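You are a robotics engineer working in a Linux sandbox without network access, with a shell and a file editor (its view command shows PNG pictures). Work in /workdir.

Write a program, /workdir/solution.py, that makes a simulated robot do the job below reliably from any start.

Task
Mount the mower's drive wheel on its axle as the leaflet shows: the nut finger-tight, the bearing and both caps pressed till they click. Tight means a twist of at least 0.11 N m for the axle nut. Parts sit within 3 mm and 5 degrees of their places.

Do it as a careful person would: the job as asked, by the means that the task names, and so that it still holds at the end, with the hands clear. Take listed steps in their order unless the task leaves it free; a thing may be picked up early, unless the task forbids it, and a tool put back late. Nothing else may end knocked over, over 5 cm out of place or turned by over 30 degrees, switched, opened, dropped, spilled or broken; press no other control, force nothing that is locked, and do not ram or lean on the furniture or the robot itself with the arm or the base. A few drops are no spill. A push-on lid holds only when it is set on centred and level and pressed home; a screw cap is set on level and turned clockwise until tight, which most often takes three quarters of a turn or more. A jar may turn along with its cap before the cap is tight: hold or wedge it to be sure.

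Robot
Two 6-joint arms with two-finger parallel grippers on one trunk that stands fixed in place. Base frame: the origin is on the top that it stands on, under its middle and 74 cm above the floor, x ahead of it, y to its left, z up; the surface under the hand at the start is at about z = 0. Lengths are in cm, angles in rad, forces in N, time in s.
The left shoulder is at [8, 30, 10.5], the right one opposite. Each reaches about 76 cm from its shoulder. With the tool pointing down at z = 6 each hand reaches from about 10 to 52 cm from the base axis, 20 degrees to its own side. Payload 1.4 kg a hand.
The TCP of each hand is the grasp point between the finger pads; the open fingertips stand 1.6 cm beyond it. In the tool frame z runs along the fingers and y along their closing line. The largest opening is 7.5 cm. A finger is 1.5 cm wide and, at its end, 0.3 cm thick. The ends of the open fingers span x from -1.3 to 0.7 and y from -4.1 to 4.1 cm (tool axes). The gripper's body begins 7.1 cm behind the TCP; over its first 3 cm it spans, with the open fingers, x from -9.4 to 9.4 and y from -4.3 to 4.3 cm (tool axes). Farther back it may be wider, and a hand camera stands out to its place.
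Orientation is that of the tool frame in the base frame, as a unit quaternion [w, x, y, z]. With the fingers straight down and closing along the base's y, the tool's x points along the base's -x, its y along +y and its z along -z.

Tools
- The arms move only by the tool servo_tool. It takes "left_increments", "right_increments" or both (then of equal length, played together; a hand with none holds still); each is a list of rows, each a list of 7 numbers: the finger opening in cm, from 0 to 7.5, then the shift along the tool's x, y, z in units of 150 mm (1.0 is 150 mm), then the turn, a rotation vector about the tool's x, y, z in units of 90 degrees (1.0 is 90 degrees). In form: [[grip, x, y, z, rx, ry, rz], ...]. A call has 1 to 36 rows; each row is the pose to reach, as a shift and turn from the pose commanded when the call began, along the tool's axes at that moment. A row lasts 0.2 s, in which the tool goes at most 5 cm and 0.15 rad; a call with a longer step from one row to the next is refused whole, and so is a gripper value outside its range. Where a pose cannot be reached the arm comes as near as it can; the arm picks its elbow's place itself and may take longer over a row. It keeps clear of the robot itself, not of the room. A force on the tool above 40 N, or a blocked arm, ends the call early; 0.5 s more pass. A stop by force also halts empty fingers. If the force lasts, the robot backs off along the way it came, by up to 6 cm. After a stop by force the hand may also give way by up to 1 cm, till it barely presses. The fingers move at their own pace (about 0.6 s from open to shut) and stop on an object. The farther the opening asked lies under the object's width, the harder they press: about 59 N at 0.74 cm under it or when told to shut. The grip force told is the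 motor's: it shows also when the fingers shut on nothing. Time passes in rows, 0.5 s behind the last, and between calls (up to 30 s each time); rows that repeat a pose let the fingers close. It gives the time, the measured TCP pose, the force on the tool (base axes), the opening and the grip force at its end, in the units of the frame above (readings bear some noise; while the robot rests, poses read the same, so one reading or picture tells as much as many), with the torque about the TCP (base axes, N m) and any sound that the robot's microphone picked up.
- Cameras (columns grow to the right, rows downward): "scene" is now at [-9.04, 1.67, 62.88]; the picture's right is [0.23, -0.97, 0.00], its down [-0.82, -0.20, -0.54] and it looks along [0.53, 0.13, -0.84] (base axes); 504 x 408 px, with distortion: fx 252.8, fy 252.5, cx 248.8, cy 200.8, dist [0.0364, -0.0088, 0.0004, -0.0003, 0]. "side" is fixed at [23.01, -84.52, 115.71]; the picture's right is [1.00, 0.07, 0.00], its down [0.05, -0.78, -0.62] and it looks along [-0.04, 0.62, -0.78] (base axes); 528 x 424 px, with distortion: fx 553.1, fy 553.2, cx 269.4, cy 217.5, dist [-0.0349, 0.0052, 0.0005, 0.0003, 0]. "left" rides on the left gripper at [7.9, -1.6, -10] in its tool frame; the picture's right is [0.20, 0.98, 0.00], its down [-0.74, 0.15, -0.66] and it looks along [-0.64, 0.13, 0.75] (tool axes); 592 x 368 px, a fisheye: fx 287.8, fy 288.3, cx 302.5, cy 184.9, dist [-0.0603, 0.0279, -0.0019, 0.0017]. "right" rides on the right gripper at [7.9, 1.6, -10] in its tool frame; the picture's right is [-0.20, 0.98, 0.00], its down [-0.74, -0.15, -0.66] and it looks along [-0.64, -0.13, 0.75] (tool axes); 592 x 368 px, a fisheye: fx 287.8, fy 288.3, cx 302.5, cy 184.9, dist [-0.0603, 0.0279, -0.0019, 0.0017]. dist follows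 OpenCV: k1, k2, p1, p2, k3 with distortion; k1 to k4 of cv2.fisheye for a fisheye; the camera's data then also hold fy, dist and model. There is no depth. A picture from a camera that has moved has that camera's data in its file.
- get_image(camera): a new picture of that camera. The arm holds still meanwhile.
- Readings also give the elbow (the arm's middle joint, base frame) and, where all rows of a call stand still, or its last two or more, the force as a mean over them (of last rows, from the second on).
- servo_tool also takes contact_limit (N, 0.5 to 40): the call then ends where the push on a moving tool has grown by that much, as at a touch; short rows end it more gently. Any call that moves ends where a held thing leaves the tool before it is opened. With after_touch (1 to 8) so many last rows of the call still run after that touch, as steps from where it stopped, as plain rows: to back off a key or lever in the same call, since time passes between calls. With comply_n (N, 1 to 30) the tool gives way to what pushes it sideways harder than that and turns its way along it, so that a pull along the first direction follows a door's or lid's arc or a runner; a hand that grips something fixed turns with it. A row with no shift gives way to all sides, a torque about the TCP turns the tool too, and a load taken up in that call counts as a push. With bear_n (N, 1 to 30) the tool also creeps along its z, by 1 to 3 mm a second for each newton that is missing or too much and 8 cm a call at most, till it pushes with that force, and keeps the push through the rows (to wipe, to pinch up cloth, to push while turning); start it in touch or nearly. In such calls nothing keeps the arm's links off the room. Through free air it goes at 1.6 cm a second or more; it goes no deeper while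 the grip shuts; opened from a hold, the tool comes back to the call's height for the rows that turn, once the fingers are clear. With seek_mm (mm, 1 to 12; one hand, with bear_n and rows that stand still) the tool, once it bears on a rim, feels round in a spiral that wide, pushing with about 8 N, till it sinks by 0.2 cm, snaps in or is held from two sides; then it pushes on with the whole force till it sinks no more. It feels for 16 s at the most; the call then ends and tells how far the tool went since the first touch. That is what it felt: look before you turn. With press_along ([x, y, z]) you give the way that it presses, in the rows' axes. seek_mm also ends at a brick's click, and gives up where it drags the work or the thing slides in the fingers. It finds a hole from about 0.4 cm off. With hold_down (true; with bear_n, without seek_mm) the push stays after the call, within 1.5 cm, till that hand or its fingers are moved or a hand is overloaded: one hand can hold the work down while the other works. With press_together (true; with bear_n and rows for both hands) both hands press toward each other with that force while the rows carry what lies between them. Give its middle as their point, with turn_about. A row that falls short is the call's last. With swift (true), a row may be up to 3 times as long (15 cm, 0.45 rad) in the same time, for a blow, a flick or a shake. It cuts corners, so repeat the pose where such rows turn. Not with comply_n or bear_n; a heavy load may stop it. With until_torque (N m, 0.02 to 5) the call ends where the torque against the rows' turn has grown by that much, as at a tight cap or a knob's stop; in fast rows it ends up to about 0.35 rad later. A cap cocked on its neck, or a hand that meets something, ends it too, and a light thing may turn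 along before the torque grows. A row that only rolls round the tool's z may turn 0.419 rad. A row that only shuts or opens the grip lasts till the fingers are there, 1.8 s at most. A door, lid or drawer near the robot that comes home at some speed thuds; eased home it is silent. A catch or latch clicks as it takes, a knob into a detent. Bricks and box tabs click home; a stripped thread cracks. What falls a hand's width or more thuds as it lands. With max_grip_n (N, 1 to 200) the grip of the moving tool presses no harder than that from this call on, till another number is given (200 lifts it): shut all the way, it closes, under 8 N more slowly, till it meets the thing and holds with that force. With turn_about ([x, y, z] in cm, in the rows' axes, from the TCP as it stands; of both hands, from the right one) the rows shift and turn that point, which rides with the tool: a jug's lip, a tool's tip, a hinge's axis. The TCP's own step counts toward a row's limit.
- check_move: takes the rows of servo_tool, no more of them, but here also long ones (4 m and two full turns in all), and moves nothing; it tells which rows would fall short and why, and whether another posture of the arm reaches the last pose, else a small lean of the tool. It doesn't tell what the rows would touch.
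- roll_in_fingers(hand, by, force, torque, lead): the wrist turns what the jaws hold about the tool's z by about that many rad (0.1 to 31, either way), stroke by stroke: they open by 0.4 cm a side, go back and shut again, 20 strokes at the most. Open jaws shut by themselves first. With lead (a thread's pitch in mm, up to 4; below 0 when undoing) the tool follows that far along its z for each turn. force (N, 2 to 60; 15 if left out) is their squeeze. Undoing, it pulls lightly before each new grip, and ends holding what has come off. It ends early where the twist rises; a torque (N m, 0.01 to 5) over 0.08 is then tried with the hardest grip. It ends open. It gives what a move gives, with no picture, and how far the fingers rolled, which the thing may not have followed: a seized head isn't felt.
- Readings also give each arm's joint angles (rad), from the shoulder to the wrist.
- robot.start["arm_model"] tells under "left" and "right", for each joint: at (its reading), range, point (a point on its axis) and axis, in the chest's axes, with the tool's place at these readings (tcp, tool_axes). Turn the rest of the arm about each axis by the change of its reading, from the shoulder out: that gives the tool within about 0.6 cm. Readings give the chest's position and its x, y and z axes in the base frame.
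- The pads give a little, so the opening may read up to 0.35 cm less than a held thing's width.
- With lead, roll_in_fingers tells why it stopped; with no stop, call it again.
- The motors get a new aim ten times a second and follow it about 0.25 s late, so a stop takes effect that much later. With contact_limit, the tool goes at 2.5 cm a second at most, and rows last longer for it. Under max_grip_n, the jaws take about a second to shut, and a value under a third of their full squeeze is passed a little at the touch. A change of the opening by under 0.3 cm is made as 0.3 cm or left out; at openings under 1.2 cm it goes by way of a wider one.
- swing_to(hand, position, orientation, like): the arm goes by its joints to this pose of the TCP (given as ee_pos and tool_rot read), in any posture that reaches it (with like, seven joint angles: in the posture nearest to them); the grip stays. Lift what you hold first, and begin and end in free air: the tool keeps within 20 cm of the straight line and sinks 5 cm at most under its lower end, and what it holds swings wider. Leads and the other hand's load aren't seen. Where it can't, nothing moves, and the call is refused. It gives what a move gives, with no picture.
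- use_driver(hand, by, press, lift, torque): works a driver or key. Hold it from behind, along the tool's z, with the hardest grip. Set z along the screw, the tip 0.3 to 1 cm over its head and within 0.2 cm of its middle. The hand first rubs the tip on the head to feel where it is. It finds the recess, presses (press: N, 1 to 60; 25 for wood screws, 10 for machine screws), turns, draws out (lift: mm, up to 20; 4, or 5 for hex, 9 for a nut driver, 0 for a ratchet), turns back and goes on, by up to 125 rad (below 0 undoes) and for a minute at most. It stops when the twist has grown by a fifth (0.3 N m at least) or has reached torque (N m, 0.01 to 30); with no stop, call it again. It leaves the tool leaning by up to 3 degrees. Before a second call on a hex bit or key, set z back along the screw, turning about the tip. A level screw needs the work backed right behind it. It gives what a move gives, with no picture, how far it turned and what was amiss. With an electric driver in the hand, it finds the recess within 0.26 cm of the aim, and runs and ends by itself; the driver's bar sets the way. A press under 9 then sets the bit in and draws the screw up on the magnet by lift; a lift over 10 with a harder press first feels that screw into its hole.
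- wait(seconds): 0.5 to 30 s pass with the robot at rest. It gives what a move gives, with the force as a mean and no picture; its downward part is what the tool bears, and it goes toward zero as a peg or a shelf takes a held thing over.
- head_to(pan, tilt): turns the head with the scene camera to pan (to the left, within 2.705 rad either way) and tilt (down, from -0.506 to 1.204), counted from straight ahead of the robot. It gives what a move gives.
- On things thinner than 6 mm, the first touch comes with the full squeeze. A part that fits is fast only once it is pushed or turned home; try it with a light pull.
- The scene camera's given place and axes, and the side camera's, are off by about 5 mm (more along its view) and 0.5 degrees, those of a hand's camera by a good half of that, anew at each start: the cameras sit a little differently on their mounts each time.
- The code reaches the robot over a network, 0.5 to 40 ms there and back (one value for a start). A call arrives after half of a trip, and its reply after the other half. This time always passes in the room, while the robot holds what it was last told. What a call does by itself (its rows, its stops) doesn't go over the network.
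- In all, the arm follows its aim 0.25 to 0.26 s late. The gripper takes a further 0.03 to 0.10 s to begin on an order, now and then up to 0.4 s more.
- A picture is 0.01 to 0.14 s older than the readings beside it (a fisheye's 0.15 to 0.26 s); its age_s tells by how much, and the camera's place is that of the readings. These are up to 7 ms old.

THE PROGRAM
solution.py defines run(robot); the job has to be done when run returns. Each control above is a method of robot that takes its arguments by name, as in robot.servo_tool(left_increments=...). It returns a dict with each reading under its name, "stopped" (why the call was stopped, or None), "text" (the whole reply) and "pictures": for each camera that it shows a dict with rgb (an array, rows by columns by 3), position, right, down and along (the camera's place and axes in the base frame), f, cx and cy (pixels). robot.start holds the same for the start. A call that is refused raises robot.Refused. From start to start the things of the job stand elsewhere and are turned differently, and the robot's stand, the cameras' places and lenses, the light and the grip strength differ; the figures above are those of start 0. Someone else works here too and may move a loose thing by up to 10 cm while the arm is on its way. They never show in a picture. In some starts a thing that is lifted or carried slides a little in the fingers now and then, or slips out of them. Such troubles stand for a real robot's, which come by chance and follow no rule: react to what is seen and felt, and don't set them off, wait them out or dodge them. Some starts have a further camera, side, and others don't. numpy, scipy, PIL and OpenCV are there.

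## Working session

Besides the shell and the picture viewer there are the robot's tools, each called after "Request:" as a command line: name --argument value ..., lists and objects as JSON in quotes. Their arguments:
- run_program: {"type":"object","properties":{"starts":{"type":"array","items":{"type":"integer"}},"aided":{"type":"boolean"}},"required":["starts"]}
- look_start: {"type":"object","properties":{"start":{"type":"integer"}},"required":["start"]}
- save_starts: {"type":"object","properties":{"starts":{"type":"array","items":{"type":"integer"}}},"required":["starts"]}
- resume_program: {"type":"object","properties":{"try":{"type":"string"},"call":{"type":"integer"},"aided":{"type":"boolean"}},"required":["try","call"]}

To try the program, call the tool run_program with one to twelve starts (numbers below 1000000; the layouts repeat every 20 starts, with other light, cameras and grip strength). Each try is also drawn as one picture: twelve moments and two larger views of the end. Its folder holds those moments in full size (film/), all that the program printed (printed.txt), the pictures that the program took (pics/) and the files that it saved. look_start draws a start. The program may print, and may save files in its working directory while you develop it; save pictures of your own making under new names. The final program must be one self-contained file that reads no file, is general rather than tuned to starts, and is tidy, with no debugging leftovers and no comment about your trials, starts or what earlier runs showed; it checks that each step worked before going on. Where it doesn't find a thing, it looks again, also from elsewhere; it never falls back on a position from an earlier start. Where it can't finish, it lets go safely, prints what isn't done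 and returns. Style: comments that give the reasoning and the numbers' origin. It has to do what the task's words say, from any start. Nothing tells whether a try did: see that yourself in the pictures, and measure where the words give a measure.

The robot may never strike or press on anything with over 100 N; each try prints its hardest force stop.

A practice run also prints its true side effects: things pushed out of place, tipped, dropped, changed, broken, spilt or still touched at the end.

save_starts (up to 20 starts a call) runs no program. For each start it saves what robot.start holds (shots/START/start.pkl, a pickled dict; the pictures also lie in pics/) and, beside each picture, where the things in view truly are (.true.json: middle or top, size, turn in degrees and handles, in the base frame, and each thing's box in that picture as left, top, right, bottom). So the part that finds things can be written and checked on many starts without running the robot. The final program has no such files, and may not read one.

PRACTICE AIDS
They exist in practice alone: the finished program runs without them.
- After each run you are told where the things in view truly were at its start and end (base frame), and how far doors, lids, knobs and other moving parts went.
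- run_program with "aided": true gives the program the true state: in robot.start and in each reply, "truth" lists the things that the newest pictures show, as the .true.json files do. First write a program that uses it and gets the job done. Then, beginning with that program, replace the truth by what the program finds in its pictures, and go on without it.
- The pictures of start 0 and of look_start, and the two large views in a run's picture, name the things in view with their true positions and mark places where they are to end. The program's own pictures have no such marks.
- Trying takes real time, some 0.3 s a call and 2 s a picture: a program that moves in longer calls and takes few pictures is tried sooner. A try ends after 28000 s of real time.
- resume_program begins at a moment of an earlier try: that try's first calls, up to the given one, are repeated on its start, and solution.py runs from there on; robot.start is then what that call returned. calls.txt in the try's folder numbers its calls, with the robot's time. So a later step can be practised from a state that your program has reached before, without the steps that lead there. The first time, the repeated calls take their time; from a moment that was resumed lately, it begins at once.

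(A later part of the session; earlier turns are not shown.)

```bash
cd /workdir && cat src/d_room.py src/e_finding.py
```

```text
# ---------------------------------------------------------------- room to move

CELL = .25
MAP_CORNER, MAP_SHAPE = np.array([-30., -95.]), (480, 760)


def cells(points):
    i, j = np.moveaxis(((points[..., :2] - MAP_CORNER) / CELL).round().astype(int), -1, 0)
    return i.clip(0, MAP_SHAPE[0] - 1), j.clip(0, MAP_SHAPE[1] - 1)


def relief(bodies):
    """The height map of convex bodies."""
    heights = np.zeros(MAP_SHAPE, np.float32)
    for points in sorted(bodies, key=lambda points: points[:, 2].max()):
        outline = cv2.convexHull(np.transpose(cells(points)[::-1]).astype(np.int32))
        cv2.fillConvexPoly(heights, outline, float(points[:, 2].max()))
    return heights


def swollen(heights, margin):
    """The same things, wider and higher by a margin; the bare bench stays as it is."""
    size = 2 * int(round(margin / CELL)) + 1
    wide = cv2.dilate(heights, cv2.getStructuringElement(cv2.MORPH_ELLIPSE, (size, size)))
    return np.where(wide > 0, wide + margin, 0)


def overlap(heights, poses, points):
    """How deep (cm) the points reach into the height map, for each pose."""
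    P = put(poses, points)
    return (heights[cells(P)] - P[..., 2]).max(-1).clip(0, 8)


def hand_points(opening, load=None, hold=None):
    bodies = finger_bodies(opening) + [PALM, WRIST]
    if load:
        bodies += [put(hold, ring(r * share, z0, 6 + int(4 * r))) for r, z0, _ in load.shape for share in (.5, .75, 1)]
    return np.concatenate(bodies)


def grasp_pose(tips, yaw, lean=0.):
    """The tool in a part's frame: fingertips astride its axis at this height, tipped about the closing line."""
    yaw, lean = np.broadcast_arrays(yaw, lean)
    tips = frame(np.multiply.outer(tips + .65 * np.abs(np.sin(lean)), UP), np.multiply.outer(yaw, UP))
    return tips @ frame(turn=np.multiply.outer(lean, [0, -1, 0])) @ DOWN @ frame(-TIP * UP)


def leaned(T, bearing, lean):
    """The tool tipped so that its fingers point away from the arm's foot."""
    axis = np.stack([np.sin(bearing), -np.cos(bearing), 0 * bearing], -1)
    T = np.broadcast_to(T, np.shape(lean) + (4, 4))
    return frame(T[..., :3, 3], axis * np.asarray(lean)[..., None]) @ frame(-T[..., :3, 3]) @ T


def travel(arm, goal, heights):
    """To a pose in free air, by the route that best keeps clear: up, drawn in, round, out and down."""
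    first, (last, room) = arm.aim - arm.lag, arm.reach(goal)
    if room < 0:
        raise Trouble(f'the {arm.side} arm cannot reach {goal[:3, 3].round(1)}')
    levels, radii, leans = np.meshgrid([0, 8, 12, 15.5, 19, 24], [99, 42, 34, 27, 21], rad([0, 8, 16, 25, 40, 55]), indexing='ij')
    vias = []
    for end in (arm.true_pose(first), goal):
        way = end[:2, 3] - arm.foot
        shift = np.concatenate([np.minimum(radii / norm(way) - 1, 0)[..., None] * way, (levels - end[2, 3]).clip(0)[..., None]], -1)
        q, room = arm.reach(leaned(frame(shift) @ end, arm.bearing(end[:3, 3]), leans))
        least = (room > .03).argmax(-1)[..., None]               # the least lean that reaches it
        vias.append(np.take_along_axis(q, least[..., None], -2)[(room > .03).any(-1), 0])
    points = hand_points(arm.grip, arm.load, arm.hold)
    maps = [(swollen(heights, margin), weight) for margin, weight in ((.25, 60), (1.5, 8), (3., .7))]

    def cost(a, b, count):
        poses = arm.true_pose(np.linspace(*np.broadcast_arrays(a, b), count))
        length = norm(np.diff(poses[..., :3, 3], axis=0), axis=-1).sum(0) + 4 * norm(a - b, axis=-1)
        low = (1.5 - put(poses, points)[..., 2].min(-1)).clip(0)
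        return length * (1 + (20 * low + sum(w * overlap(m, poses, points) for m, w in maps)).mean(0))

    out, back = cost(first, vias[0], 10), cost(vias[1], last, 10)
    routes = [(cost(first, last, 40), [last])]
    for i in np.argsort(out)[:14]:
        across = out[i] + cost(vias[0][i], vias[1], 20) + back
        routes.append((across.min(), [vias[0][i], vias[1][across.argmin()], last]))
    price, route = min(routes, key=lambda r: r[0])
    arm.job.log('  travel', arm.side, round(price), [np.round(arm.true_pose(q)[:3, 3], 1).tolist() for q in route])  # DBG
    arm.lag = np.zeros(6)
    arm.follow(route, 2.5 if arm.load else 3.5, rest=2)
    if norm((arm.pose - goal)[:3, 3]) > 4:
        arm.aim = arm.angles
        raise Trouble(f'the {arm.side} arm fell short of {goal[:3, 3].round(1)}')


# ---------------------------------------------------------------- finding things by their colour

STEP = 2 * CELL
GRID = np.stack(np.meshgrid(*(c + STEP * np.arange(n // 2) for c, n in zip(MAP_CORNER, MAP_SHAPE)), 0., indexing='ij'), -1)[:, :, 0]
# Each part's mean colour against the wood (see Plan), and how far that varies with view and gloss.
COLOURS = {SHIELD: ((-.21, -.20, -.45), (.04, .04, .15)), GEAR: ((-.17, -.15, -.3), (.05, .05, .25)),
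           PINION_CAP: ((.3, .52, .25), (.13, .22, .22)), WHEEL: ((-.22, -.19, .53), (.05, .05, .22)),
           BEARING: ((-.17, -.14, .12), (.04, .04, .24)), NUT: ((0., .48, -.14), (.06, .17, .3)),
           HUB_CAP: ((1.05, -.21, -.15), (.25, .08, .4))}


def ramp(value, zero, one):
    return np.clip((value - zero) / (one - zero), 0, 1)


def mean_over(values, weights, inner, outer):
    """Weighted mean over a ring (radii in cm) round each cell, and the share of the ring that had weight."""
    a = STEP * np.arange(-int(outer / STEP) - 1, int(outer / STEP) + 2)
    r = np.hypot(a, a[:, None])
    kernel = ramp(r, outer + STEP / 2, outer - STEP / 2) * (ramp(r, inner - STEP / 2, inner + STEP / 2) if inner else 1)
    kernel, weights = np.float32(kernel / kernel.sum()), np.float32(weights)
    share = cv2.filter2D(weights, -1, kernel)
    return cv2.filter2D(values * weights[..., None], -1, kernel) / np.maximum(share, .02)[..., None], share


def peaks(values, apart):
    return values >= cv2.dilate(np.float32(values), np.ones((2 * int(apart / STEP) + 1,) * 2)) - 1e-6


class Plan:
    """A picture laid flat on the bench.

    Colours are logarithms (red over green, green over blue, brightness) counted from those of the
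    bare wood, which makes them independent of the light and of the camera's colour cast."""

    def __init__(self, cam, known=()):
        self.cam, self.eye = cam, cam.pose[:3, 3]
        light = np.log(cv2.GaussianBlur(cam.rgb, (0, 0), 1.2 if cam.fisheye else .6) + 4)
        tones = np.dstack([light[..., 0] - light[..., 1], light[..., 1] - light[..., 2], light.mean(-1)])
        uv = cam.project(GRID)
        self.seen = cam.sees(uv) & (norm(GRID - self.eye, axis=-1) < 2.6 * self.eye[2])
        self.seen &= sample(cam.cover(known), uv, cv2.INTER_NEAREST) == 0
        # The wood is the reddest large surface before the robot.
        ahead = sample(tones, uv)[self.seen & (norm(GRID - (10, 0, 0), axis=-1) < 62) & (GRID[..., 0] > -10)]
        if len(ahead):
            tones -= np.median(ahead[ahead[:, 0] > np.percentile(ahead[:, 0], 90) - .15], axis=0)
        self.tones = sample(tones, uv)
        # Grey things and walls lie 0.2 under the wood in red; the pegboard is 0.2 yellower.
        red, yellow, _ = cv2.split(cv2.GaussianBlur(tones, (0, 0), 1.))
        pegboard = cv2.GaussianBlur((yellow - red).clip(-.2, .25), (0, 0), 2.5) > .105
        self.wood_pixels = np.uint8((red > -.125) & (red < .2) & (np.abs(yellow - red) < .2) & ~pegboard)
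        self.wood = self.seen & (sample(self.wood_pixels, uv, cv2.INTER_NEAREST) > 0)

    def beneath(self, cell, height):
        """The place (x, y) of something this high that covers a cell."""
        return (self.eye + (cell - self.eye) * (1 - height / self.eye[2]))[..., :2]

    def spots(self, part):
        """Patches of the part's size and colour with wood round them, as (likeness, place)."""
        colour, give = np.array(COLOURS[part])
        height = part.height * (1 if part is WHEEL else .6)      # the wheel shows by its light top
        radius = part.radius / (1 - height / self.eye[2])
        inside, visible = mean_over(self.tones, self.seen, 0, .8 * radius)
        clear = radius + .6 * part.height + .5
        around, wood = mean_over(self.tones, self.wood, clear, clear + 2)
        wood += .75 * (1 - mean_over(self.tones, self.seen, clear, clear + 2)[1])    # what is hidden may be wood
        seen, wanted = (inside - around) / give, colour / give
        strength = seen @ wanted / (wanted @ wanted)
        likeness = ramp(wood, .5, .97) * ramp(visible, .3, .85) * ramp(strength, .3, .6)
        likeness *= np.exp(-((seen - wanted) ** 2).sum(-1) / 10)
        found = peaks(strength * (likeness > .03), part.radius + 1) & (likeness > .03)
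        return list(zip(likeness[found], self.beneath(GRID[found], height)))

    def board(self):
        """The best fit of the base round the reddest patches: one of them is its arm."""
        red = mean_over(self.tones * self.seen[..., None], np.ones_like(self.seen), 0, 4.5)[0][..., 0]
        found = peaks(red, 5) & (red > .1)
        tries = []
        for middle in self.beneath(GRID[found][np.argsort(-red[found])[:4]], ARM_TOP):
            for yaw in rad(np.arange(0, 360, 4)):
                T = flat(*middle, yaw) @ flat(-SHAFT_X / 2, 0)
                tries.append(scan(self.cam, T, base_edges(self.cam.eye(T)), lattice(1.6, .4)))
        if tries:
            return Fit(self.cam, base_edges, max(tries, key=lambda t: t[0])[1], np.r_[1, 1, .01, rad([.05, .05, 3])], (3, 2, 1.5))


def map_clutter(plans, bodies):
    """How high the things on and round the bench may be, leaving out these known bodies.

    A ray that ends on wood met nothing on its way, so whatever stands on a cell ends under the
    lowest such ray. What is out of sight is taken to be free over a cell, and for a whole cell to
    be like the nearest one in sight."""
    levels = np.array([0, 1, 2, 3.5, 5, 7, 9, 12, 15, 19, 24, 30, 38, 50])
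    seen, free = np.zeros((2, len(levels) - 1) + GRID.shape[:2], bool)
    for plan in plans:
        # Small patches of wood colour are pictures on a leaflet or glints on a can.
        _, labels, sizes, _ = cv2.connectedComponentsWithStats(cv2.morphologyEx(plan.wood_pixels, cv2.MORPH_OPEN, np.ones((4, 4))))
        bare = np.uint8((labels > 0) & (sizes[labels, cv2.CC_STAT_AREA] > 500)) | plan.cam.cover(bodies)
        for k, z in enumerate(levels[:-1]):
            uv = plan.cam.project(GRID + z * UP)
            sees = plan.cam.sees(uv)
            seen[k] |= sees
            free[k] |= sees & (sample(bare, uv, cv2.INTER_NEAREST) > 0)
    heights = levels[np.logical_and.accumulate(seen & ~free).sum(0)]
    heights = heights[tuple(distance_transform_edt(~seen[0], return_distances=False, return_indices=True))]
    heights = cv2.morphologyEx(np.float32(heights), cv2.MORPH_OPEN, np.ones((2, 2)))       # drops specks of grain
    return heights.repeat(2, 0).repeat(2, 1)


# ---------------------------------------------------------------- parts that have fallen

# The small parts can tumble. For each: the colour of its outline, and its two ends as radius, height and
# radius of the dark middle.
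TUMBLING = {GEAR: (ANY, (1.42, 0, .6), (1.42, 1.4, .6)), PINION_CAP: (ORANGE, (.92, 0, .64), (.92, .87, 0)),
            BEARING: (ANY, (1.39, 0, 1.19), (1.6, 1.17, 1.19)), NUT: (BRASS, (1.1, 0, .53), (.88, 1.17, .53)),
            HUB_CAP: (RED, (2.48, 0, 2.17), (2.48, 2.68, 0))}
TILTS = (0, 27, 82, 102, 153, 180)       # degrees: on either end, flat or leaning, and on the side, which slopes either way
LEANS = rad(np.arange(-38, 47, 4))       # how far the hand can tip over the bench before palm or camera touch it


def tumbled_edges(part, eye):
    """A small part from any side: its outline, and the rim and hole of the end that shows."""
    colour, *ends = TUMBLING[part]
    rows = [flanks(min(ends)[0], .2 * part.height, .75 * part.height, eye, colour, 6)]
    for (radius, z, hole), way in zip(ends, (-1, 1)):
        shows = way * (eye[2] - z) / norm(eye)
        rows.append(near(radius, z, eye, ANY if shows > .1 else colour, 14))
        if shows > .1:
            rows.append(far(radius, z, eye, colour, 14))
        if shows > .2 and hole:
            rows.append(arc(hole, z, DARK, 14))
    return np.concatenate(rows)


def grounded(part, pose):
    """The shift that sets a part at this pose down on the bench."""
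    return frame(-np.concatenate(part.bodies(pose))[:, 2].min() * UP)


def ways_to_lie(part, step):
    """Each way (edge model, pose) for a part to lie on the origin, turned in steps of so many degrees."""
    for tilt in TILTS if part in TUMBLING else (0, 9, 18, 28):           # the wide ones can only lean
        # A cap shows its underside only by the hole, so the rest of the model must be the same either way up.
        edges = partial(tumbled_edges, part) if tilt > 45 or part in (PINION_CAP, HUB_CAP) else part.edges
        for yaw in np.arange(0, 360, step if 45 < tilt < 135 else 45 if tilt % 180 else 100 if part.repeat else 360):
            T = flat(0, 0, rad(yaw)) @ frame(turn=(0, rad(tilt), 0)) @ frame(-part.height / 2 * UP)
            yield edges, grounded(part, T) @ T


def bedded(cams, part, edges, T, spots, supports):
    """These spots, each raised until a part that lies there in this way rests on something; and how well its edges show there."""
    points = np.concatenate(part.bodies(T, -.2))[::2]
    spots = np.c_[spots[:, :2], (supports[cells(points + spots[:, None])] - points[:, 2]).max(1)]
    middle = frame(spots[len(spots) // 2]) @ T
    return spots, sum(strengths(cam, middle, edges(cam.eye(middle)), spots - spots[len(spots) // 2], 1.5) for cam in cams)


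def likely_spots(cams, part, at, supports):
    """The few points within 10 cm of a place where a small part's outline shows best."""
    spots = lattice(10, .2) + at
    score = np.max([bedded(cams, part, *way, spots, supports)[1] for way in ways_to_lie(part, 30)], 0)
    best = peaks(score.reshape(101, 101), 5).ravel()
    return spots[best][np.argsort(-score[best])[:4]]


def make_out(cams, part, at, supports):
    """Tries every way for a part to lie near a point; gives the fits of the one that the pictures bear out best."""
    ways = []
    for edges, T in ways_to_lie(part, 15):
        if part in TUMBLING:
            spots, score = bedded(cams, part, edges, T, lattice(1., .1) + at, supports)
            start, shifts, blur = frame(spots[score.argmax()]) @ T, lattice(.6, .1), 1.2
        else:
            start, shifts, blur = flat(*at[:2]) @ T, lattice(6, .3, [0, 1.2, 2.4, 3.6]), 3
        ways.append([Fit(cam, edges, scan(cam, start, edges(cam.eye(start)), shifts, blur)[1], np.r_[[.2] * 3, rad([6, 6, 6])],
                         (4 * blur, 3 * blur, 2 * blur, 2, 1.5)) for cam in cams])
    return max(ways, key=merit)


def merit(fits):
    return np.mean([fit.merit for fit in fits])


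class Fallen(Part):
    """A part as it lies after a fall. Its frame is level, on the bench under the grip, with x toward the part's top."""

    def __init__(self, part, pose):
        points, grip = np.concatenate(part.bodies(pose)), put(pose, (part.tips + .3) * UP[None])[0]
        low, high, tumbled = points[:, 2].min(), points[:, 2].max(), pose[2, 2] < .7
        self.rests = Place(*grip[:2], np.arctan2(pose[1, 2], pose[0, 2]), spread=(1., 1., .2, .5))
        self.lie = inv(self.rests.pose) @ pose
        super().__init__('fallen ' + part.name, self.lying_edges, [(norm(points[:, :2] - grip[:2], axis=1).max(), low, high)], .2,
                         2. if part is NUT else part.width,      # the nut may be caught anywhere from its flats to its flange
                         max(low + .3, grip[2] - 1) if tumbled else grip[2] - .3, part.seat, 0)
        self.upright, self.tumbled, self.place = part, tumbled, part.place @ inv(self.lie)
        if not tumbled:                  # one that only leans is gripped along its own axis
            self.slant = self.lie @ frame((part.tips - self.tips) * UP)

    def lying_edges(self, eye):
        eye = put(inv(self.lie), eye[None])[0]
        model = tumbled_edges(self.upright, eye) if self.tumbled else self.upright.edges(eye)
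        return np.c_[put(self.lie, model[:, :3]), model[:, 3:6] @ self.lie[:3, :3].T, model[:, 6:9] @ self.lie[:3, :3].T, model[:, 9:]]

    def tilts(self, holds):
        """How far it is from upright when the hand that holds it so takes each of the LEANS."""
        return np.arccos(((holds @ self.lie)[..., :3, 2] @ grasp_pose(0, 0, LEANS)[:, 2, :3].T).clip(-1, 1))

    def righted(self, hold):
        """The held part and its hold anew, with the hand tipped so that it comes nearest to upright."""
        if not self.tumbled:
            return self.upright, hold @ self.lie
        tool = grasp_pose(0, 0, LEANS[self.tilts(hold).argmin()])
        tool = grounded(self.upright, tool @ hold @ self.lie) @ tool
        load = Fallen(self.upright, tool @ hold @ self.lie)
        return load, inv(tool) @ load.rests.pose
```

```bash
cd /workdir && cat src/f_bench.py
```

```text
# ---------------------------------------------------------------- what is on the bench

LOOSE = np.r_[[1.] * 3, [rad(3)] * 3]            # how far a fit may move a thing that is only roughly known
SURE = np.r_[[.15] * 3, [rad(.4)] * 3]           # ... and one that is known from the calibrated arm
CONVINCING = .72                                 # likeness in colour that the leaflet's pictures of the parts do not reach
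MERIT = 9                                        # see Fit: fallen parts score 12 and more, other things mostly under 6
FITS = .55                                       # share of edges that a true fit has; on bare wood it is 0.2
SEATED = .65                                     # ... on a seat: over 0.7 with the part, under 0.6 without


def outward(arm, bearing, radius, z, turn=np.eye(4)):
    """A tool pose this far out from the arm's foot, with the least lean that reaches it, or None."""
    T = flat(*arm.foot, bearing) @ frame((radius, 0, z)) @ turn @ DOWN
    poses = leaned(T, np.array(bearing), rad(np.arange(0, 60, 4)))
    reached = arm.reach(poses)[1] > .06
    return poses[reached.argmax()] if reached.any() else None


def locate(cam, part, pose, reach, turns=(0,), heights=(0,), give=.3):
    """Fits a part that stands level within `reach` of a pose, turned and raised by about one of these amounts."""
    pose = scan(cam, pose, part.edges(cam.eye(pose)), lattice(reach, max(.07, reach / 30), heights))[1]
    tries = [scan(cam, T, part.edges(cam.eye(T)), lattice(.21, .07)) for T in spun(pose, np.array(turns))]
    return Fit(cam, part.edges, max(tries, key=lambda t: t[0])[1], np.r_[[give] * 3, rad([.5, .5, 4 if part.repeat else .01])])


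def side_hole(cam, pose):
    """The shield's pose, turned so that its hole for the drive shaft lies where the wood shows through; None if it is hidden.

    Ratios of colour tell that even in the hand's shadow: the hole scores over 0.16, the bare disc under 0.05."""
    poses = spun(pose, rad(np.arange(360))) @ flat(SHAFT_X, 0)
    warmth = np.log(cv2.GaussianBlur(cam.rgb, (0, 0), 1) + 4) @ np.float32([1.2, 0, -.8])
    inner, outer = (cam.project(put(poses, points)) for points in (np.r_[ring(.2, .2, 6), ring(.45, .2, 12)], ring(1., .2, 18)))
    score = np.percentile(sample(warmth, inner), 30, 1) - np.percentile(sample(warmth, outer), 70, 1)
    score *= cam.sees(inner).mean(1) > .7
    return poses[score.argmax()] @ flat(-SHAFT_X, 0) if score.max() > .1 else None


class Bench:
    """The robot with what it knows of the bench: the base, the parts and the room to move."""

    def __init__(self, robot):
        self.robot, self.reply, self.clicks = robot, robot.start, 0
        self.arms = [Arm(self, side, robot.start) for side in ('left', 'right')]
        self.main = self.busy = None     # the arm that mounts; the arm that is not parked
        self.base = None
        self.last_look = None            # the main arm's angles, and the base's pose before its camera then
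        self.places, self.mounted = {}, set()                # where the loose parts lie; those that are on their seats
        self.dropped = {}                                    # those that may lie any way up, and near where
        self.sightings = {part: [] for part in PARTS}        # (likeness, place) from all pictures
        self.misses = {part: [] for part in PARTS}           # places where a close look did not find it
        self.overview, self.movables = [], []                # the head's first pictures and the parts in them
        self.clutter = np.zeros(MAP_SHAPE, np.float32)
        self.bare = np.zeros(GRID.shape[:2], bool)           # where wood has been seen

    def call(self, name, **arguments):
        try:
            reply = getattr(self.robot, name)(**arguments)
        except self.robot.Refused as refusal:
            raise Trouble(f'{name} was refused: {refusal}') from None
        if 'left_ee_pos' in reply:
            self.reply = reply
        self.note(name, arguments, reply)  # DBG
        self.clicks += 'snap' in str(reply.get('heard'))
        return reply

    def seat(self, part):
        """Where a part belongs. Counting from the last close look takes out the arm's error thereabouts."""
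        base = self.main.camera_pose(self.last_look[0]) @ self.last_look[1] if self.last_look else self.base.pose
        return base @ part.place

    def fixtures(self):
        """Bodies of the low, fixed things: the feet of pole and arms, the base and what is mounted on it."""
        bodies = [np.r_[ring(6, 0), ring(5, 2)]] + [box((-4.7, 4.7), (-10.5, 10.5), (0, .5)) + (*arm.foot, 0) for arm in self.arms]
        if self.base:
            bodies += [put(self.base.pose, body) for body in (
                box(BOARD_X, BOARD_Y, (0, BOARD_TOP)), np.r_[ring(.6, 0), ring(.6, AXLE_TOP)],
                ring(.6, SHAFT_TOP) + (SHAFT_X, 0, 0), ring(1.6, BOARD_TOP + 1.6) + (3.4, -11.3, 0))]    # the last: the lever's knob
        return bodies + [body for part in self.mounted for body in part.bodies(self.base.pose @ part.place)]

    def heights(self, arm, without=None, ahead=False):
        """The height map of all that this arm has to keep clear of: now, or `ahead` when that part's turn has come."""
        other, = (a for a in self.arms if a is not arm)
        bodies = other.bodies()[:3 if other is self.busy else None]                # a busy arm will be parked first
        bodies += [ring(5, 15) + (*arm.foot, 0), box((-16, 0), (-2, 2), [50])]     # the arm's own foot and the pole
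        poses = {part: place.pose for part, place in self.places.items() if part is not without}
        if ahead:
            poses.update({part: self.base.pose @ part.place for part in PARTS[:PARTS.index(without.upright)]})
        bodies += [body for part, pose in poses.items() for body in part.bodies(pose)]
        return np.maximum(self.clutter, relief(self.fixtures() + bodies))

    def park(self, arm):
        """Draws an arm in and turns it as far to its own side as the room allows."""
        heights, points = self.heights(arm), hand_points(arm.grip)
        poses = np.array([outward(arm, np.sign(arm.foot[1]) * rad(a), 20, 15) for a in range(75, -1, -15)])
        travel(arm, poses[(overlap(swollen(heights, 3.5), poses, points) + np.arange(6) / 10).argmin()], heights)
        self.busy = None

    def use(self, arm):
        """Gives one arm the bench: the other stands aside."""
        if self.busy not in (arm, None):
            self.park(self.busy)
        self.busy = arm

    # ---- finding things

    def look_around(self):
        for pan in (0, .8, -.8):
            self.call('head_to', pan=pan, tilt=.95)
            cam = Camera(self.call('get_image', camera='scene')['pictures']['scene'])
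            cam.hide(body for arm in self.arms for body in arm.bodies(.7))
            self.record(None, cam)  # DBG
            yield cam

    def look_down(self, arm, at, z, yaw=0.):
        """A picture from the open hand over a place, from this height or as much more as the room demands; None if out of reach."""
        self.use(arm)
        arm.grip, heights = 7.5, self.heights(arm)
        goals = [outward(arm, arm.bearing(at), max(norm(at[:2] - arm.foot), 17), z + rise, flat(0, 0, yaw)) for rise in (0, 3, 6)]
        for margin in (1.5, .25):
            for goal in goals:
                if goal is not None and overlap(swollen(heights, margin), goal, hand_points(7.5)) == 0:
                    travel(arm, goal, heights)
                    return arm.look()

    def look_everywhere(self):
        """Pictures from ever more places: from the hand as it is, from the head, then from both hands all round."""
        if self.busy:
            yield self.busy.look()
            self.park(self.busy)
        yield from self.look_around()
        for arm in self.arms:
            heights = self.heights(arm)
            for bearing in np.sign(arm.foot[1]) * rad([60, 30, 0, -35, -70, -105]):
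                goal = outward(arm, bearing, 20, 16)
                if goal is not None and overlap(swollen(heights, 2), goal, hand_points(7.5)) == 0:
                    self.use(arm)
                    arm.grip = 7.5
                    travel(arm, goal, self.heights(arm))
                    yield arm.look()
        if self.busy:
            self.park(self.busy)
        yield from self.look_around()

    def search(self, cam):
        """Notes whatever looks like a part in a picture."""
        plan = Plan(cam, self.fixtures())
        self.bare |= plan.wood
        for part in PARTS:
            if part not in self.mounted:
                self.sightings[part] += [(likeness, at) for likeness, at in plan.spots(part)
                                         if min(norm(at - arm.foot) for arm in self.arms) < 64]
        return plan

    def best_guess(self, part):
        """The likeliest sighting; one that another part fits better or that was tried in vain counts less."""
        def worth(likeness, at):
            rivals = {other for other in PARTS if other is not part and other not in self.mounted
                      for l, p in self.sightings[other] if l > likeness and norm(p - at) < 1.5}
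            taken = any(norm(self.places[other].at[:2] - at) < 2 for other in rivals if other in self.places)
            return likeness * (.5 if taken else .8 if rivals else 1) * .5 ** sum(norm(p - at) < 2 for p in self.misses[part])
        return max(((worth(*s), s[1]) for s in self.sightings[part]), key=lambda s: s[0], default=(0, None))

    def unmap(self, *parts):
        """Takes parts off the map of clutter, as they are known by their places."""
        self.movables += [body for part in parts for body in part.bodies(self.places[part].pose, 1.)]
        self.clutter = map_clutter(self.overview, self.fixtures() + self.movables)

    def find(self, part):
        """Settles on a place for a part. A weak sighting will do only after a look from everywhere."""
        if part in self.places:
            return
        pictures = self.look_everywhere()
        while self.best_guess(part)[0] < CONVINCING and (cam := next(pictures, None)):
            self.search(cam)
        worth, at = self.best_guess(part)
        if worth < .05:
            raise Trouble(f'the {part.name} is nowhere to be seen')
        self.log('believe', part.name, np.round(at, 1), round(worth, 2))  # DBG
        self.places[part] = Place(*at)
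        if worth > CONVINCING:           # else it may be something taller, and stays on the map until it is seen close up
            self.unmap(part)

    def make_out_near(self, cams, part, at):
        """The fits of a dropped part near a place, or None. What another part or the axle explains does not count."""
        others = [place.at[:2] for place in self.places.values()] + [self.base.at[:2]] * (part in (GEAR, BEARING))
        supports = relief(self.fixtures() + [body for other, place in self.places.items() for body in other.bodies(place.pose)])
        ways = [make_out(cams, part, spot, supports) for spot in (likely_spots(cams, part, at, supports) if part in TUMBLING else [at])]
        for w in ways: self.log('  candidate', np.round(w[0].pose[:3, 3], 1), round(merit(w), 1), np.round([f.share for f in w], 2))  # DBG
        return max((fits for fits in ways if merit(fits) > MERIT and all(norm(fits[0].pose[:2, 3] - p) > 1.5 for p in others)),
                   key=merit, default=None)

    def take_stock(self):
        guesses = {part: self.best_guess(part) for part in PARTS if part not in self.places}
        found = {part: Place(*at) for part, (worth, at) in guesses.items() if worth > CONVINCING}
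        self.log('believe', {p.name: (np.round(g[1], 1).tolist(), round(float(g[0]), 2)) for p, g in guesses.items() if p in found})  # DBG
        self.places.update(found)
        self.unmap(*found)

    def survey(self):
        """Maps the bench with the arms in two postures, finds the base, and calibrates both arms on it."""
        self.overview, views = [self.search(cam) for cam in self.look_around()], []
        self.take_stock()
        for arm in self.arms:            # each arm hides its own corner from the head, so it looks there before it parks
            side = np.sign(arm.foot[1])
            travel(arm, outward(arm, side * rad(-15), 20, 16, flat(0, 0, side * rad(70))), self.heights(arm))
            views.append((arm, arm.look()))
            self.search(views[-1][1])
            self.take_stock()
            self.park(arm)
        self.overview += [self.search(cam) for cam in self.look_around()]
        for cam in chain([self.overview[i].cam for i in (3, 4, 5, 0, 1, 2)], self.look_everywhere()):
            fit = Plan(cam).board()
            if fit and fit.share > .7 and fit.seen > .7:
                break
        else:
            raise Trouble('the base with the axle is nowhere to be seen')
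        self.show(cam, 'board', fit)  # DBG
        # From here on all places are counted as this picture has them.
        self.base = Place(*fit.pose[:2, 3], yaw_of(fit.pose), spread=(.05, .05, rad(1), .01))
        self.take_stock()
        other, self.main = sorted(self.arms, key=lambda arm: -norm(arm.foot - self.base.at[:2]))
        views += self.measure_arm(other, Place(*self.base.at, spread=self.base.spread))
        views += self.measure_arm(self.main, self.base)
        # With the base masked out and the arms calibrated, all pictures are gone through once more.
        self.sightings, self.places, self.movables = {part: [] for part in PARTS}, {}, []
        self.overview = [self.search(plan.cam) for plan in self.overview]
        for arm, cam in views:
            self.search(arm.placed(cam))
        self.take_stock()

    # ---- close looks

    def measure_arm(self, arm, base):
        """Looks at the base from several sides to learn how the arm differs from its readings; gives the pictures."""
        self.use(arm)
        heights, cams, axle = self.heights(arm), [], base.pose[:3, 3]
        distance = norm(axle[:2] - arm.foot)
        for back, aside, z, yaw, lean, tip in ((0, 0, 15, 0, 0, 0), (5, 0, 20, 0, 25, 0), (0, 5, 14, -20, 0, 12),
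                                               (0, 0, 13.5, -70, 0, 0), (10, 0, 12, 0, 0, 0), (0, 0, 13.5, 70, 0, 0)):
            turn = frame((0, aside, 0), rad([-tip, -lean, 0])) @ flat(0, 0, rad(yaw) * (1 if distance < 42 else .5))
            goal = outward(arm, arm.bearing(axle), max(min(distance, 38) - back, 17), z, turn)
            if goal is None or overlap(swollen(heights, 1.5), goal, hand_points(7.5)) > 0:
                continue
            travel(arm, goal, heights)
            cam = arm.look()
            cams.append(cam)
            wide = not arm.views
            # An error of place shifts the base along the bench, one of angle (up to 9 degrees at first) across the view.
            view = axle - cam.pose[:3, 3]
            across = lattice(.16 if wide else .05, .007) @ np.linalg.svd(view[None])[2][::-1] * norm(view)
            shifts = np.r_[lattice(5. if wide else 1.6, .2), across]
            tries = [scan(cam, base.pose @ flat(0, 0, yaw), base_edges(cam.eye(base.pose)), shifts, 2)
                     for yaw in rad([-9, -6, -3, 0, 3, 6, 9] if wide else [-1.5, 1.5])]
            fit = Fit(cam, base_edges, max(tries, key=lambda t: t[0])[1], LOOSE, (8, 6, 4, 3, 2, 1.5))
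            self.show(cam, 'base', fit)  # DBG
            if fit.share > .68 and fit.seen > .4:
                arm.learn(cam, fit, base)
                self.see_fingers(arm, cam)
                arm.calibrate()
        if arm is self.main and not arm.views:
            raise Trouble('the hand camera does not make out the base')
        return [(arm, cam) for cam in cams]

    def see_fingers(self, arm, cam):
        """The fingers' outline tells how the camera really sits on its mount."""
        cam.hidden[:] = 0
        model = finger_edges(cam.opening)
        start = scan(cam, cam.tool, model, lattice(.7, .05, (-.5, -.25, 0, .25, .5)))[1]
        fit = Fit(cam, lambda eye: model, start, np.r_[[.3] * 3, [rad(.1)] * 3])
        self.show(cam, 'fingers', fit)  # DBG
        if fit.share > .65:
            arm.learn(cam, fit, None)

    def sight(self, arm, cam, part):
        """Checks that a loose part lies under the hand and measures it anew; tells whether its turn was made out."""
        heights = np.arange(-.8, 1.3, .4) if part.radius > 5 else [0]          # a wide part shows an error of height, too
        fit = locate(cam, part, self.places[part].pose, 2.3 + part.radius / 4, np.arange(0, part.repeat + .01, rad(5)), heights)
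        self.confirm(cam, part, fit)
        if part is SHIELD:
            pose = side_hole(cam, fit.pose)
            if pose is None:
                return False
            fit = locate(cam, part, pose, .07)
            self.show(cam, 'turned', fit)  # DBG
        place = self.places[part] = Place(*fit.pose[:2, 3], yaw_of(fit.pose))
        if self.clutter[cells(place.at)]:
            self.unmap(part)
        arm.learn(cam, fit, place)
        arm.calibrate()
        return True

    def refine(self, arm, cam, part):
        """Corrects a part's place by one more picture. A fallen part's model is rough, so it may miss in one."""
        fit = locate(cam, part, self.places[part].pose, .5 if part is part.upright else .9)
        if part is part.upright:
            self.confirm(cam, part, fit)
        else: self.show(cam, part.name, fit)  # DBG
        if fit.share > FITS:
            arm.learn(cam, fit, self.places[part])
            arm.calibrate()

    def confirm(self, cam, part, fit):
        self.show(cam, part.name, fit)  # DBG
        if fit.share < FITS or fit.seen < .4:
            self.misses[part].append(self.places.pop(part).at[:2])
            self.search(cam)
            raise Trouble(f'the {part.name} is not where it was seen')

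    def see_load(self, arm, cam, sideways=.05):
        """Where the part really sits in the fingers: it may have slid, most likely downward."""
        part, pose = arm.load, cam.tool @ arm.hold
        if not arm.holds:
            raise Trouble(f"the {part.name} is not gripped: the opening is {arm.read('opening')} cm")
        spread = np.r_[sideways, sideways, .15, rad([1, 1, 3 if part.repeat else .01])]
        slid = scan(cam, pose, part.edges(cam.eye(pose)), np.outer(np.arange(-.8, .2, .04), UP))[1]
        fit = max((Fit(cam, part.edges, start, spread) for start in (pose, slid)), key=lambda fit: fit.share)
        self.log('  load moved', np.round(twist(inv(pose) @ fit.pose) * [1, 1, 1, 57.3, 57.3, 57.3], 2), 'opening', cam.opening)  # DBG
        self.show(cam, 'held ' + part.name, fit)  # DBG
        if fit.share > .4:
            arm.hold = inv(cam.tool) @ fit.pose

    def see_assembly(self, cam, doubtful=None):
        """Learns from a picture how the base (or the wheel that covers it) really stands before the main hand."""
        arm = self.main
        if arm.load:
            cam.hide(arm.load.bodies(cam.tool @ arm.hold, .1))
        place, edges, above = np.eye(4), base_edges, PARTS
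        if WHEEL in self.mounted and WHEEL is not doubtful:
            place, edges, above = WHEEL.place, WHEEL.edges, [BEARING, NUT, HUB_CAP]
            cam.hide([put(self.base.pose, np.r_[ring(.7, AXLE_TOP - 2), ring(.7, AXLE_TOP)])])
        cam.hide(body for part in above if part in self.mounted for body in part.bodies(self.seat(part), .15))
        fit = Fit(cam, edges, self.base.pose @ place, SURE, (6, 4, 3, 2, 1.5))
        self.log('  seat moved', np.round(twist(inv(self.base.pose @ place) @ fit.pose) * [1, 1, 1, 57.3, 57.3, 57.3], 2), fit.agree.sum())  # DBG
        self.show(cam, 'seat', fit)  # DBG
        if fit.share > .5 and fit.agree.sum() > 25:
            self.last_look = cam.angles, inv(cam.pose) @ fit.pose @ inv(place)
```

```bash
cd /workdir && sed -n 1,270p src/g_job.py
```

```text
# ---------------------------------------------------------------- the job

ATTEMPTS = 9                         # for each part
PITCH, NUT_TURNS = .15, 6            # the nut runs free for six turns, then stops hard
TIGHT = .33                          # N m as read: three times what is asked, as up to 0.1 of it is the wrist's friction


def cheapest(options, price):
    return options[np.unravel_index(price.argmin(), price.shape)]


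def ranked(options, price, count=30):
    """The cheapest few that can be done at all, as (price, option)."""
    order = zip(*np.unravel_index(np.argsort(price, axis=None)[:count], price.shape))
    return [(price[i], options[i]) for i in order if np.isfinite(price[i])]


def strain(arm, poses, rises, heights, points):
    """A price for working at these tool poses and the given heights above them: joints near their ends, little room."""
    q, room = arm.reach(np.stack([raised(poses, rise) for rise in rises]))
    price = np.where(room.min(0) > .02, 1 / (room.min(0).clip(0) + .05) + 1.5 * np.abs(q[0, ..., 5]), np.inf)
    can = np.isfinite(price)
    for margin, weight in ((0, 100), (.25, 100), (1., 12), (2.5, 1.5)):
        price[can] += weight * overlap(swollen(heights, margin), poses[can], points)
    return price


class Job(Bench):
    def __init__(self, robot):
        super().__init__(robot)
        self.nut_turns = NUT_TURNS       # those still to go
        self.ready = False               # whether the held part is gripped so that it can be mounted
        self.failed = []                 # tool poses of grips that did not work
        self.tries = 0                   # how often the present part has been set on
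        self.done = []

    def seat_strain(self, part, tools):
        return strain(self.main, tools, (0, AXLE_TOP + 1 - part.seat), self.heights(self.main, part), hand_points(part.opening - 1))

    # ---- fetching a part

    def grasps(self, arm, part, ahead=False):
        """The ways to grip a part (by lean and by turn) with the price of picking it up so."""
        leans = rad([0, 8, 16, 24, 32, 40, 48, -12, -24])[:, None]
        yaws = np.pi / 2 + np.arange(0, 2 * np.pi - .01, np.pi / 3 if part is NUT else np.pi / 12)      # the nut by its flats
        grasps = part.slant @ grasp_pose(part.tips, yaws, leans)
        points = np.r_[hand_points(part.opening), np.linspace(TIP * UP, MOUNTS[arm.side][:3, 3], 12)]      # with the line of sight
        tools = self.places[part].pose @ grasps
        price = strain(arm, tools, (0, part.height - part.tips + 3), self.heights(arm, part, ahead), points)
        for tool in self.failed:
            price += 40 * (norm(twist(inv(tool) @ tools) * np.repeat([1, 5], 3), axis=-1) < 2.5)
        if part.tumbled:                 # gripped across its axis; from a tilt of 35 degrees each part drops upright
            price += (np.degrees(part.tilts(inv(grasps)).min(-1)) - 35).clip(0)
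            price += 200 * (np.abs(grasps[..., :3, 1] @ part.lie[:3, 2]) - .15).clip(0)
        if part is SHIELD:               # its side hole is to show, not to lie behind the fingers or in their shadow
            price += 10 * ramp(np.abs(wrap(yaws)), rad(100), rad(60))
        return grasps, price + np.degrees(np.abs(leans)) / 3

    def leeway(self, part, at):
        """How much more room than the hand needs will be left at a place once shield and wheel overhang the board."""
        needs = {SHIELD: 0, WHEEL: SHIELD.radius, GEAR: SHIELD.radius + 3, PINION_CAP: SHIELD.radius + 3}
        return norm(at - self.base.at[:2], axis=-1) - part.radius - needs.get(part.upright, WHEEL.radius + 5)

    def spare_places(self, arm, part):
        """Free patches of bench where the main arm can work with its fingers straight down, with their prices."""
        spots = lattice(42, 3)[:, :2] + self.main.foot
        distance = norm(spots - self.main.foot, axis=1)
        free = np.uint8(self.heights(arm, part) == 0) & cv2.dilate(np.uint8(self.bare), np.ones((3, 3))).repeat(2, 0).repeat(2, 1)
        room = CELL * cv2.distanceTransform(free, cv2.DIST_L2, 5)[cells(spots)] - part.radius
        good = (distance > 19) & (distance < 41) & (spots[:, 0] > 6 + part.radius) & (room > 1.2) & (self.leeway(part, spots) > 1)
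        price = np.abs(distance - 27) / 2 + 1.5 * (6 - room).clip(0) + norm(spots - self.base.at[:2], axis=1) / 5
        if arm is self.main:             # the middle of the bench is kept free for handing over
            price += 5 * (np.abs(spots[:, 1]) < 14)
        else:
            good &= norm(spots - arm.foot, axis=1) < 48
        best = np.flatnonzero(good)[np.argsort(price[good])[:40]]
        return frame(np.c_[spots, 0 * distance][best]), price[best]

    def options(self, part, arms, direct):
        """Ways to take a part, the best first: (price, grasp, arm, whether the grasp is fit for mounting).

        `direct` demands such a grasp or rules it out (None: as it suits)."""
        later = []
        if self.main in arms and direct is not False:
            grasps, price = self.grasps(self.main, part)
            placing = self.seat_strain(part, self.seat(part) @ grasps)
            placing -= np.nan_to_num(placing[:3].min(), posinf=0)
            # Only the shield must go on at one turn; the nut is turned with the fingers straight down.
            price = price + (placing if part is SHIELD else placing.min(1, keepdims=True))
            price[1 if part is NUT else 3:] = np.inf
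            for option in ranked(grasps, price):
                if option[0] < 25:
                    yield *option, self.main, True
                else:
                    later.append((*option, self.main, True))
        for arm in [] if direct else arms:
            grasps, price = self.grasps(arm, part)
            spots, comfort = self.spare_places(arm, part)
            putting = strain(arm, spots[:, None, None] @ grasps[:, ::2], (0, 3), self.heights(arm, part), hand_points(part.opening))
            price = price + (putting.min(2) + comfort[:, None]).min(0, initial=np.inf)[:, None]
            later += [(*option, arm, False) for option in ranked(grasps, price)]
        yield from sorted(later, key=lambda option: option[0])

    def choose(self, part, arms, direct):
        for price, grasp, arm, ready in self.options(part, [arm for arm in arms if arm.views], direct):
            if arm.allowed(self.places[part].pose @ grasp):
                self.log('choose', part.name, round(price), arm.side, ready, 'lean', round(np.degrees(np.arccos(-grasp[2, 2].clip(-1, 1)))))  # DBG
                return arm, grasp, ready
        self.misses[part.upright].append(self.places.pop(part).at[:2])
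        raise Trouble(f'the {part.name} lies out of reach')

    def take(self, part, direct=None):
        """Picks a part up with the hand that suits."""
        self.retrieve(part, direct)
        if self.main.load:
            return
        arm, grasp, _ = self.choose(part, self.arms, direct)
        self.use(arm)
        arm.grip = part.opening
        rises = part.clearance + 2.3 + np.arange(7)
        views = raised(self.places[part].pose @ grasp, rises)
        price = strain(arm, views, [0], self.heights(arm, part), hand_points(arm.grip)) + 15 * rises
        travel(arm, cheapest(views, price), self.heights(arm))
        if not self.sight(arm, arm.look(), part):
            cam = self.look_down(arm, self.places[part].at, 15)          # from there the fingers hide nothing of it
            if not (cam and self.sight(arm, cam, part)):
                raise Trouble(f'the turn of the {part.name} is not to be made out')
        _, grasp, self.ready = self.choose(part, [arm], direct)
        self.pick(arm, part, grasp)

    def retrieve(self, part, direct):
        """Finds a part. One that has fallen is looked at from three sides, and laid on the bench until it stands upright there."""
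        for _ in range(5):               # from upside down it may take two turns
            if part not in self.dropped:
                return self.find(part)
            if part in self.places:
                self.dropped[part] = self.places.pop(part).pose[:3, 3]
            self.places = {known: place for known, place in self.places.items() if known is known.upright}
            at = self.dropped[part]
            arm = min((arm for arm in self.arms if arm.views), key=lambda arm: norm(at[:2] - arm.foot))
            if WHEEL in self.places and norm(self.places[WHEEL].at[:2] - at[:2]) < WHEEL.radius + 5:
                if cam := self.look_down(arm, self.places[WHEEL].at, 15):        # it may lie in the wheel, where room is tight
                    self.sight(arm, cam, WHEEL)
            cams = [cam for yaw in rad([70, -70, 0]) if (cam := self.look_down(arm, at, 12 if part in TUMBLING else 15, yaw))]
            fits = cams and self.make_out_near(cams, part, at)
            if not fits:                 # it has rolled off, so its colour has to tell where
                self.misses[part].append(at[:2])
                for cam in cams:
                    self.search(cam)
                self.find(part)
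                continue
            for cam, fit in zip(cams, fits): self.show(cam, f'lying {part.name} {fit.merit:.0f}', fit)  # DBG
            pose = max(fits, key=lambda fit: fit.merit).pose
            self.dropped[part] = pose[:3, 3]
            if pose[2, 2] > np.cos(rad(30 if part in TUMBLING else 4)) and pose[2, 3] < .8:
                self.places[part] = Place(*pose[:2, 3])
                del self.dropped[part]
                return
            # The wheel finds little room on the bench, so it goes straight to the axle if it can.
            self.right(arm, cams, Fallen(part, pose), direct if part is WHEEL else False)
            if self.ready:
                return
        raise Trouble(f'the {part.name} does not stand upright yet')

    def right(self, arm, cams, fallen, direct):
        """Picks a fallen part up and, unless it can be mounted so, lays it down as near to upright as one grip allows."""
        self.places[fallen] = fallen.rests
        for cam in cams:
            self.refine(arm, arm.placed(cam), fallen)
        arm, grasp, self.ready = self.choose(fallen, self.arms, direct)
        self.use(arm)
        self.pick(arm, fallen, grasp)
        if not self.ready:
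            self.put_down(arm)

    def fetch(self, part):
        """Gets a part into the main hand, if need be by way of a spare place."""
        self.take(part)
        if not self.ready:
            self.put_down(self.busy)
            self.use(self.main)
            self.take(part, True)

    def make_room(self, part):
        """Lays a part farther off if it would be shut in where it lies."""
        if self.busy and self.busy.load:
            self.put_down(self.busy)
        self.retrieve(part, False)
        now, then = (min(self.grasps(arm, part, ahead)[1].min() for arm in self.arms) for ahead in (False, True))
        if self.leeway(part, self.places[part].at[:2]) < 0 or then > now + 15:
            self.take(part, False)
            self.put_down(self.busy)

    def pick(self, arm, part, grasp):
        place, arm.grip = self.places[part], part.opening
        self.failed.append(place.pose @ grasp)
        travel(arm, raised(place.pose @ grasp, part.clearance + 1), self.heights(arm))
        arm.settle(raised(place.pose @ grasp, part.clearance), .2, 2)
        self.refine(arm, arm.look(), part)
        arm.settle(place.pose @ grasp, .1)
        arm.fingers(0, max_grip_n=200)
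        arm.load, arm.hold = part, inv(arm.pose) @ place.pose
        self.see_load(arm, arm.look(), .2)
        del self.places[part], self.failed[:]
        for seen in self.sightings.values():
            seen[:] = [s for s in seen if norm(s[1] - place.at[:2]) > part.radius + 1]
        self.sightings[part.upright].clear()
        self.bare |= norm(GRID[..., :2] - place.at[:2], axis=-1) < part.radius + 1
        arm.lift(3)
        self.see_load(arm, arm.look())
        if part is not part.upright:
            arm.load, arm.hold = part.righted(arm.hold)

    def let_go(self, arm, rise):
        arm.fingers(arm.read('opening') + 1.3, max_grip_n=200)
        arm.load = None
        arm.lift(rise)

    def put_down(self, arm):
        """Lays the held part on a spare place."""
        part, heights = arm.load, self.heights(arm)
        spots, price = self.spare_places(arm, part)
        targets = spun(spots[:, None], rad(np.arange(0, 360, 20)))
        room = np.maximum(heights, self.heights(arm, part, True))        # it is to be within reach later, too
        price = price[:, None] + strain(arm, targets @ inv(arm.hold), (0, 3), room, hand_points(part.opening))
        if part is SHIELD:               # turned about as it will be mounted
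            price += 2 * np.abs(wrap(yaw_of(targets) - self.base.at[2]))
        target = next((T for _, T in ranked(targets, price) if arm.allowed(T @ inv(arm.hold))), None)
        if target is None:
            raise Trouble(f'there is no room to put the {part.name} down')
        travel(arm, raised(target @ inv(arm.hold), 2.5), heights)
        self.see_load(arm, arm.look())
        self.lower(arm, target, [1.3, .6], True)
        if part.tumbled:                 # let go on its edge, it would fall back; drawn along in a loose grip, it rolls upright
            self.lower(arm, target, [.2])
            arm.fingers(0, max_grip_n=3)
            self.lower(arm, target, [-.6])
            self.lower(arm, target @ flat(-1.2 - part.radius, 0), [-.8])
        else:
            self.lower(arm, target, [-.3])
        pose = arm.pose @ arm.hold
        self.places[part.upright] = Place(*pose[:2, 3], yaw_of(pose))
        self.let_go(arm, part.height - part.tips + 2.5)

    # ---- setting a part on

    def lower(self, arm, seat, heights, steer=False):
        """Takes the held part down through these heights over a seat; gives the height that it got to."""
        for height in heights:
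            goal = seat @ frame(height * UP) @ inv(arm.hold)
            arm.line(goal, .5, rest=1)
            self.log(f'  lower {height:.2f} at', np.round(twist(inv(seat) @ arm.pose @ arm.hold) * [1, 1, 1, 57.3, 57.3, 57.3], 2), 'F', arm.read('force'))  # DBG
            if self.height(arm, seat) > height + 1:      # it has met something; each cm more would add 15 N
                break
            if steer:
                arm.steer(arm.reach(goal)[0], .6)
        return self.height(arm, seat)

    def height(self, arm, seat):
        return (inv(seat) @ arm.pose @ arm.hold)[2, 3]

    def hover(self, part):
        """Brings the held part over its seat, just clear of where it enters; gives that seat as the hand sees it."""
        arm, turn = self.main, 0.
        if part is not SHIELD:
            turns = rad(np.arange(0, 360, 10))
            tools = spun(self.seat(part), turns) @ inv(arm.hold)
            price = self.seat_strain(part, tools)
```

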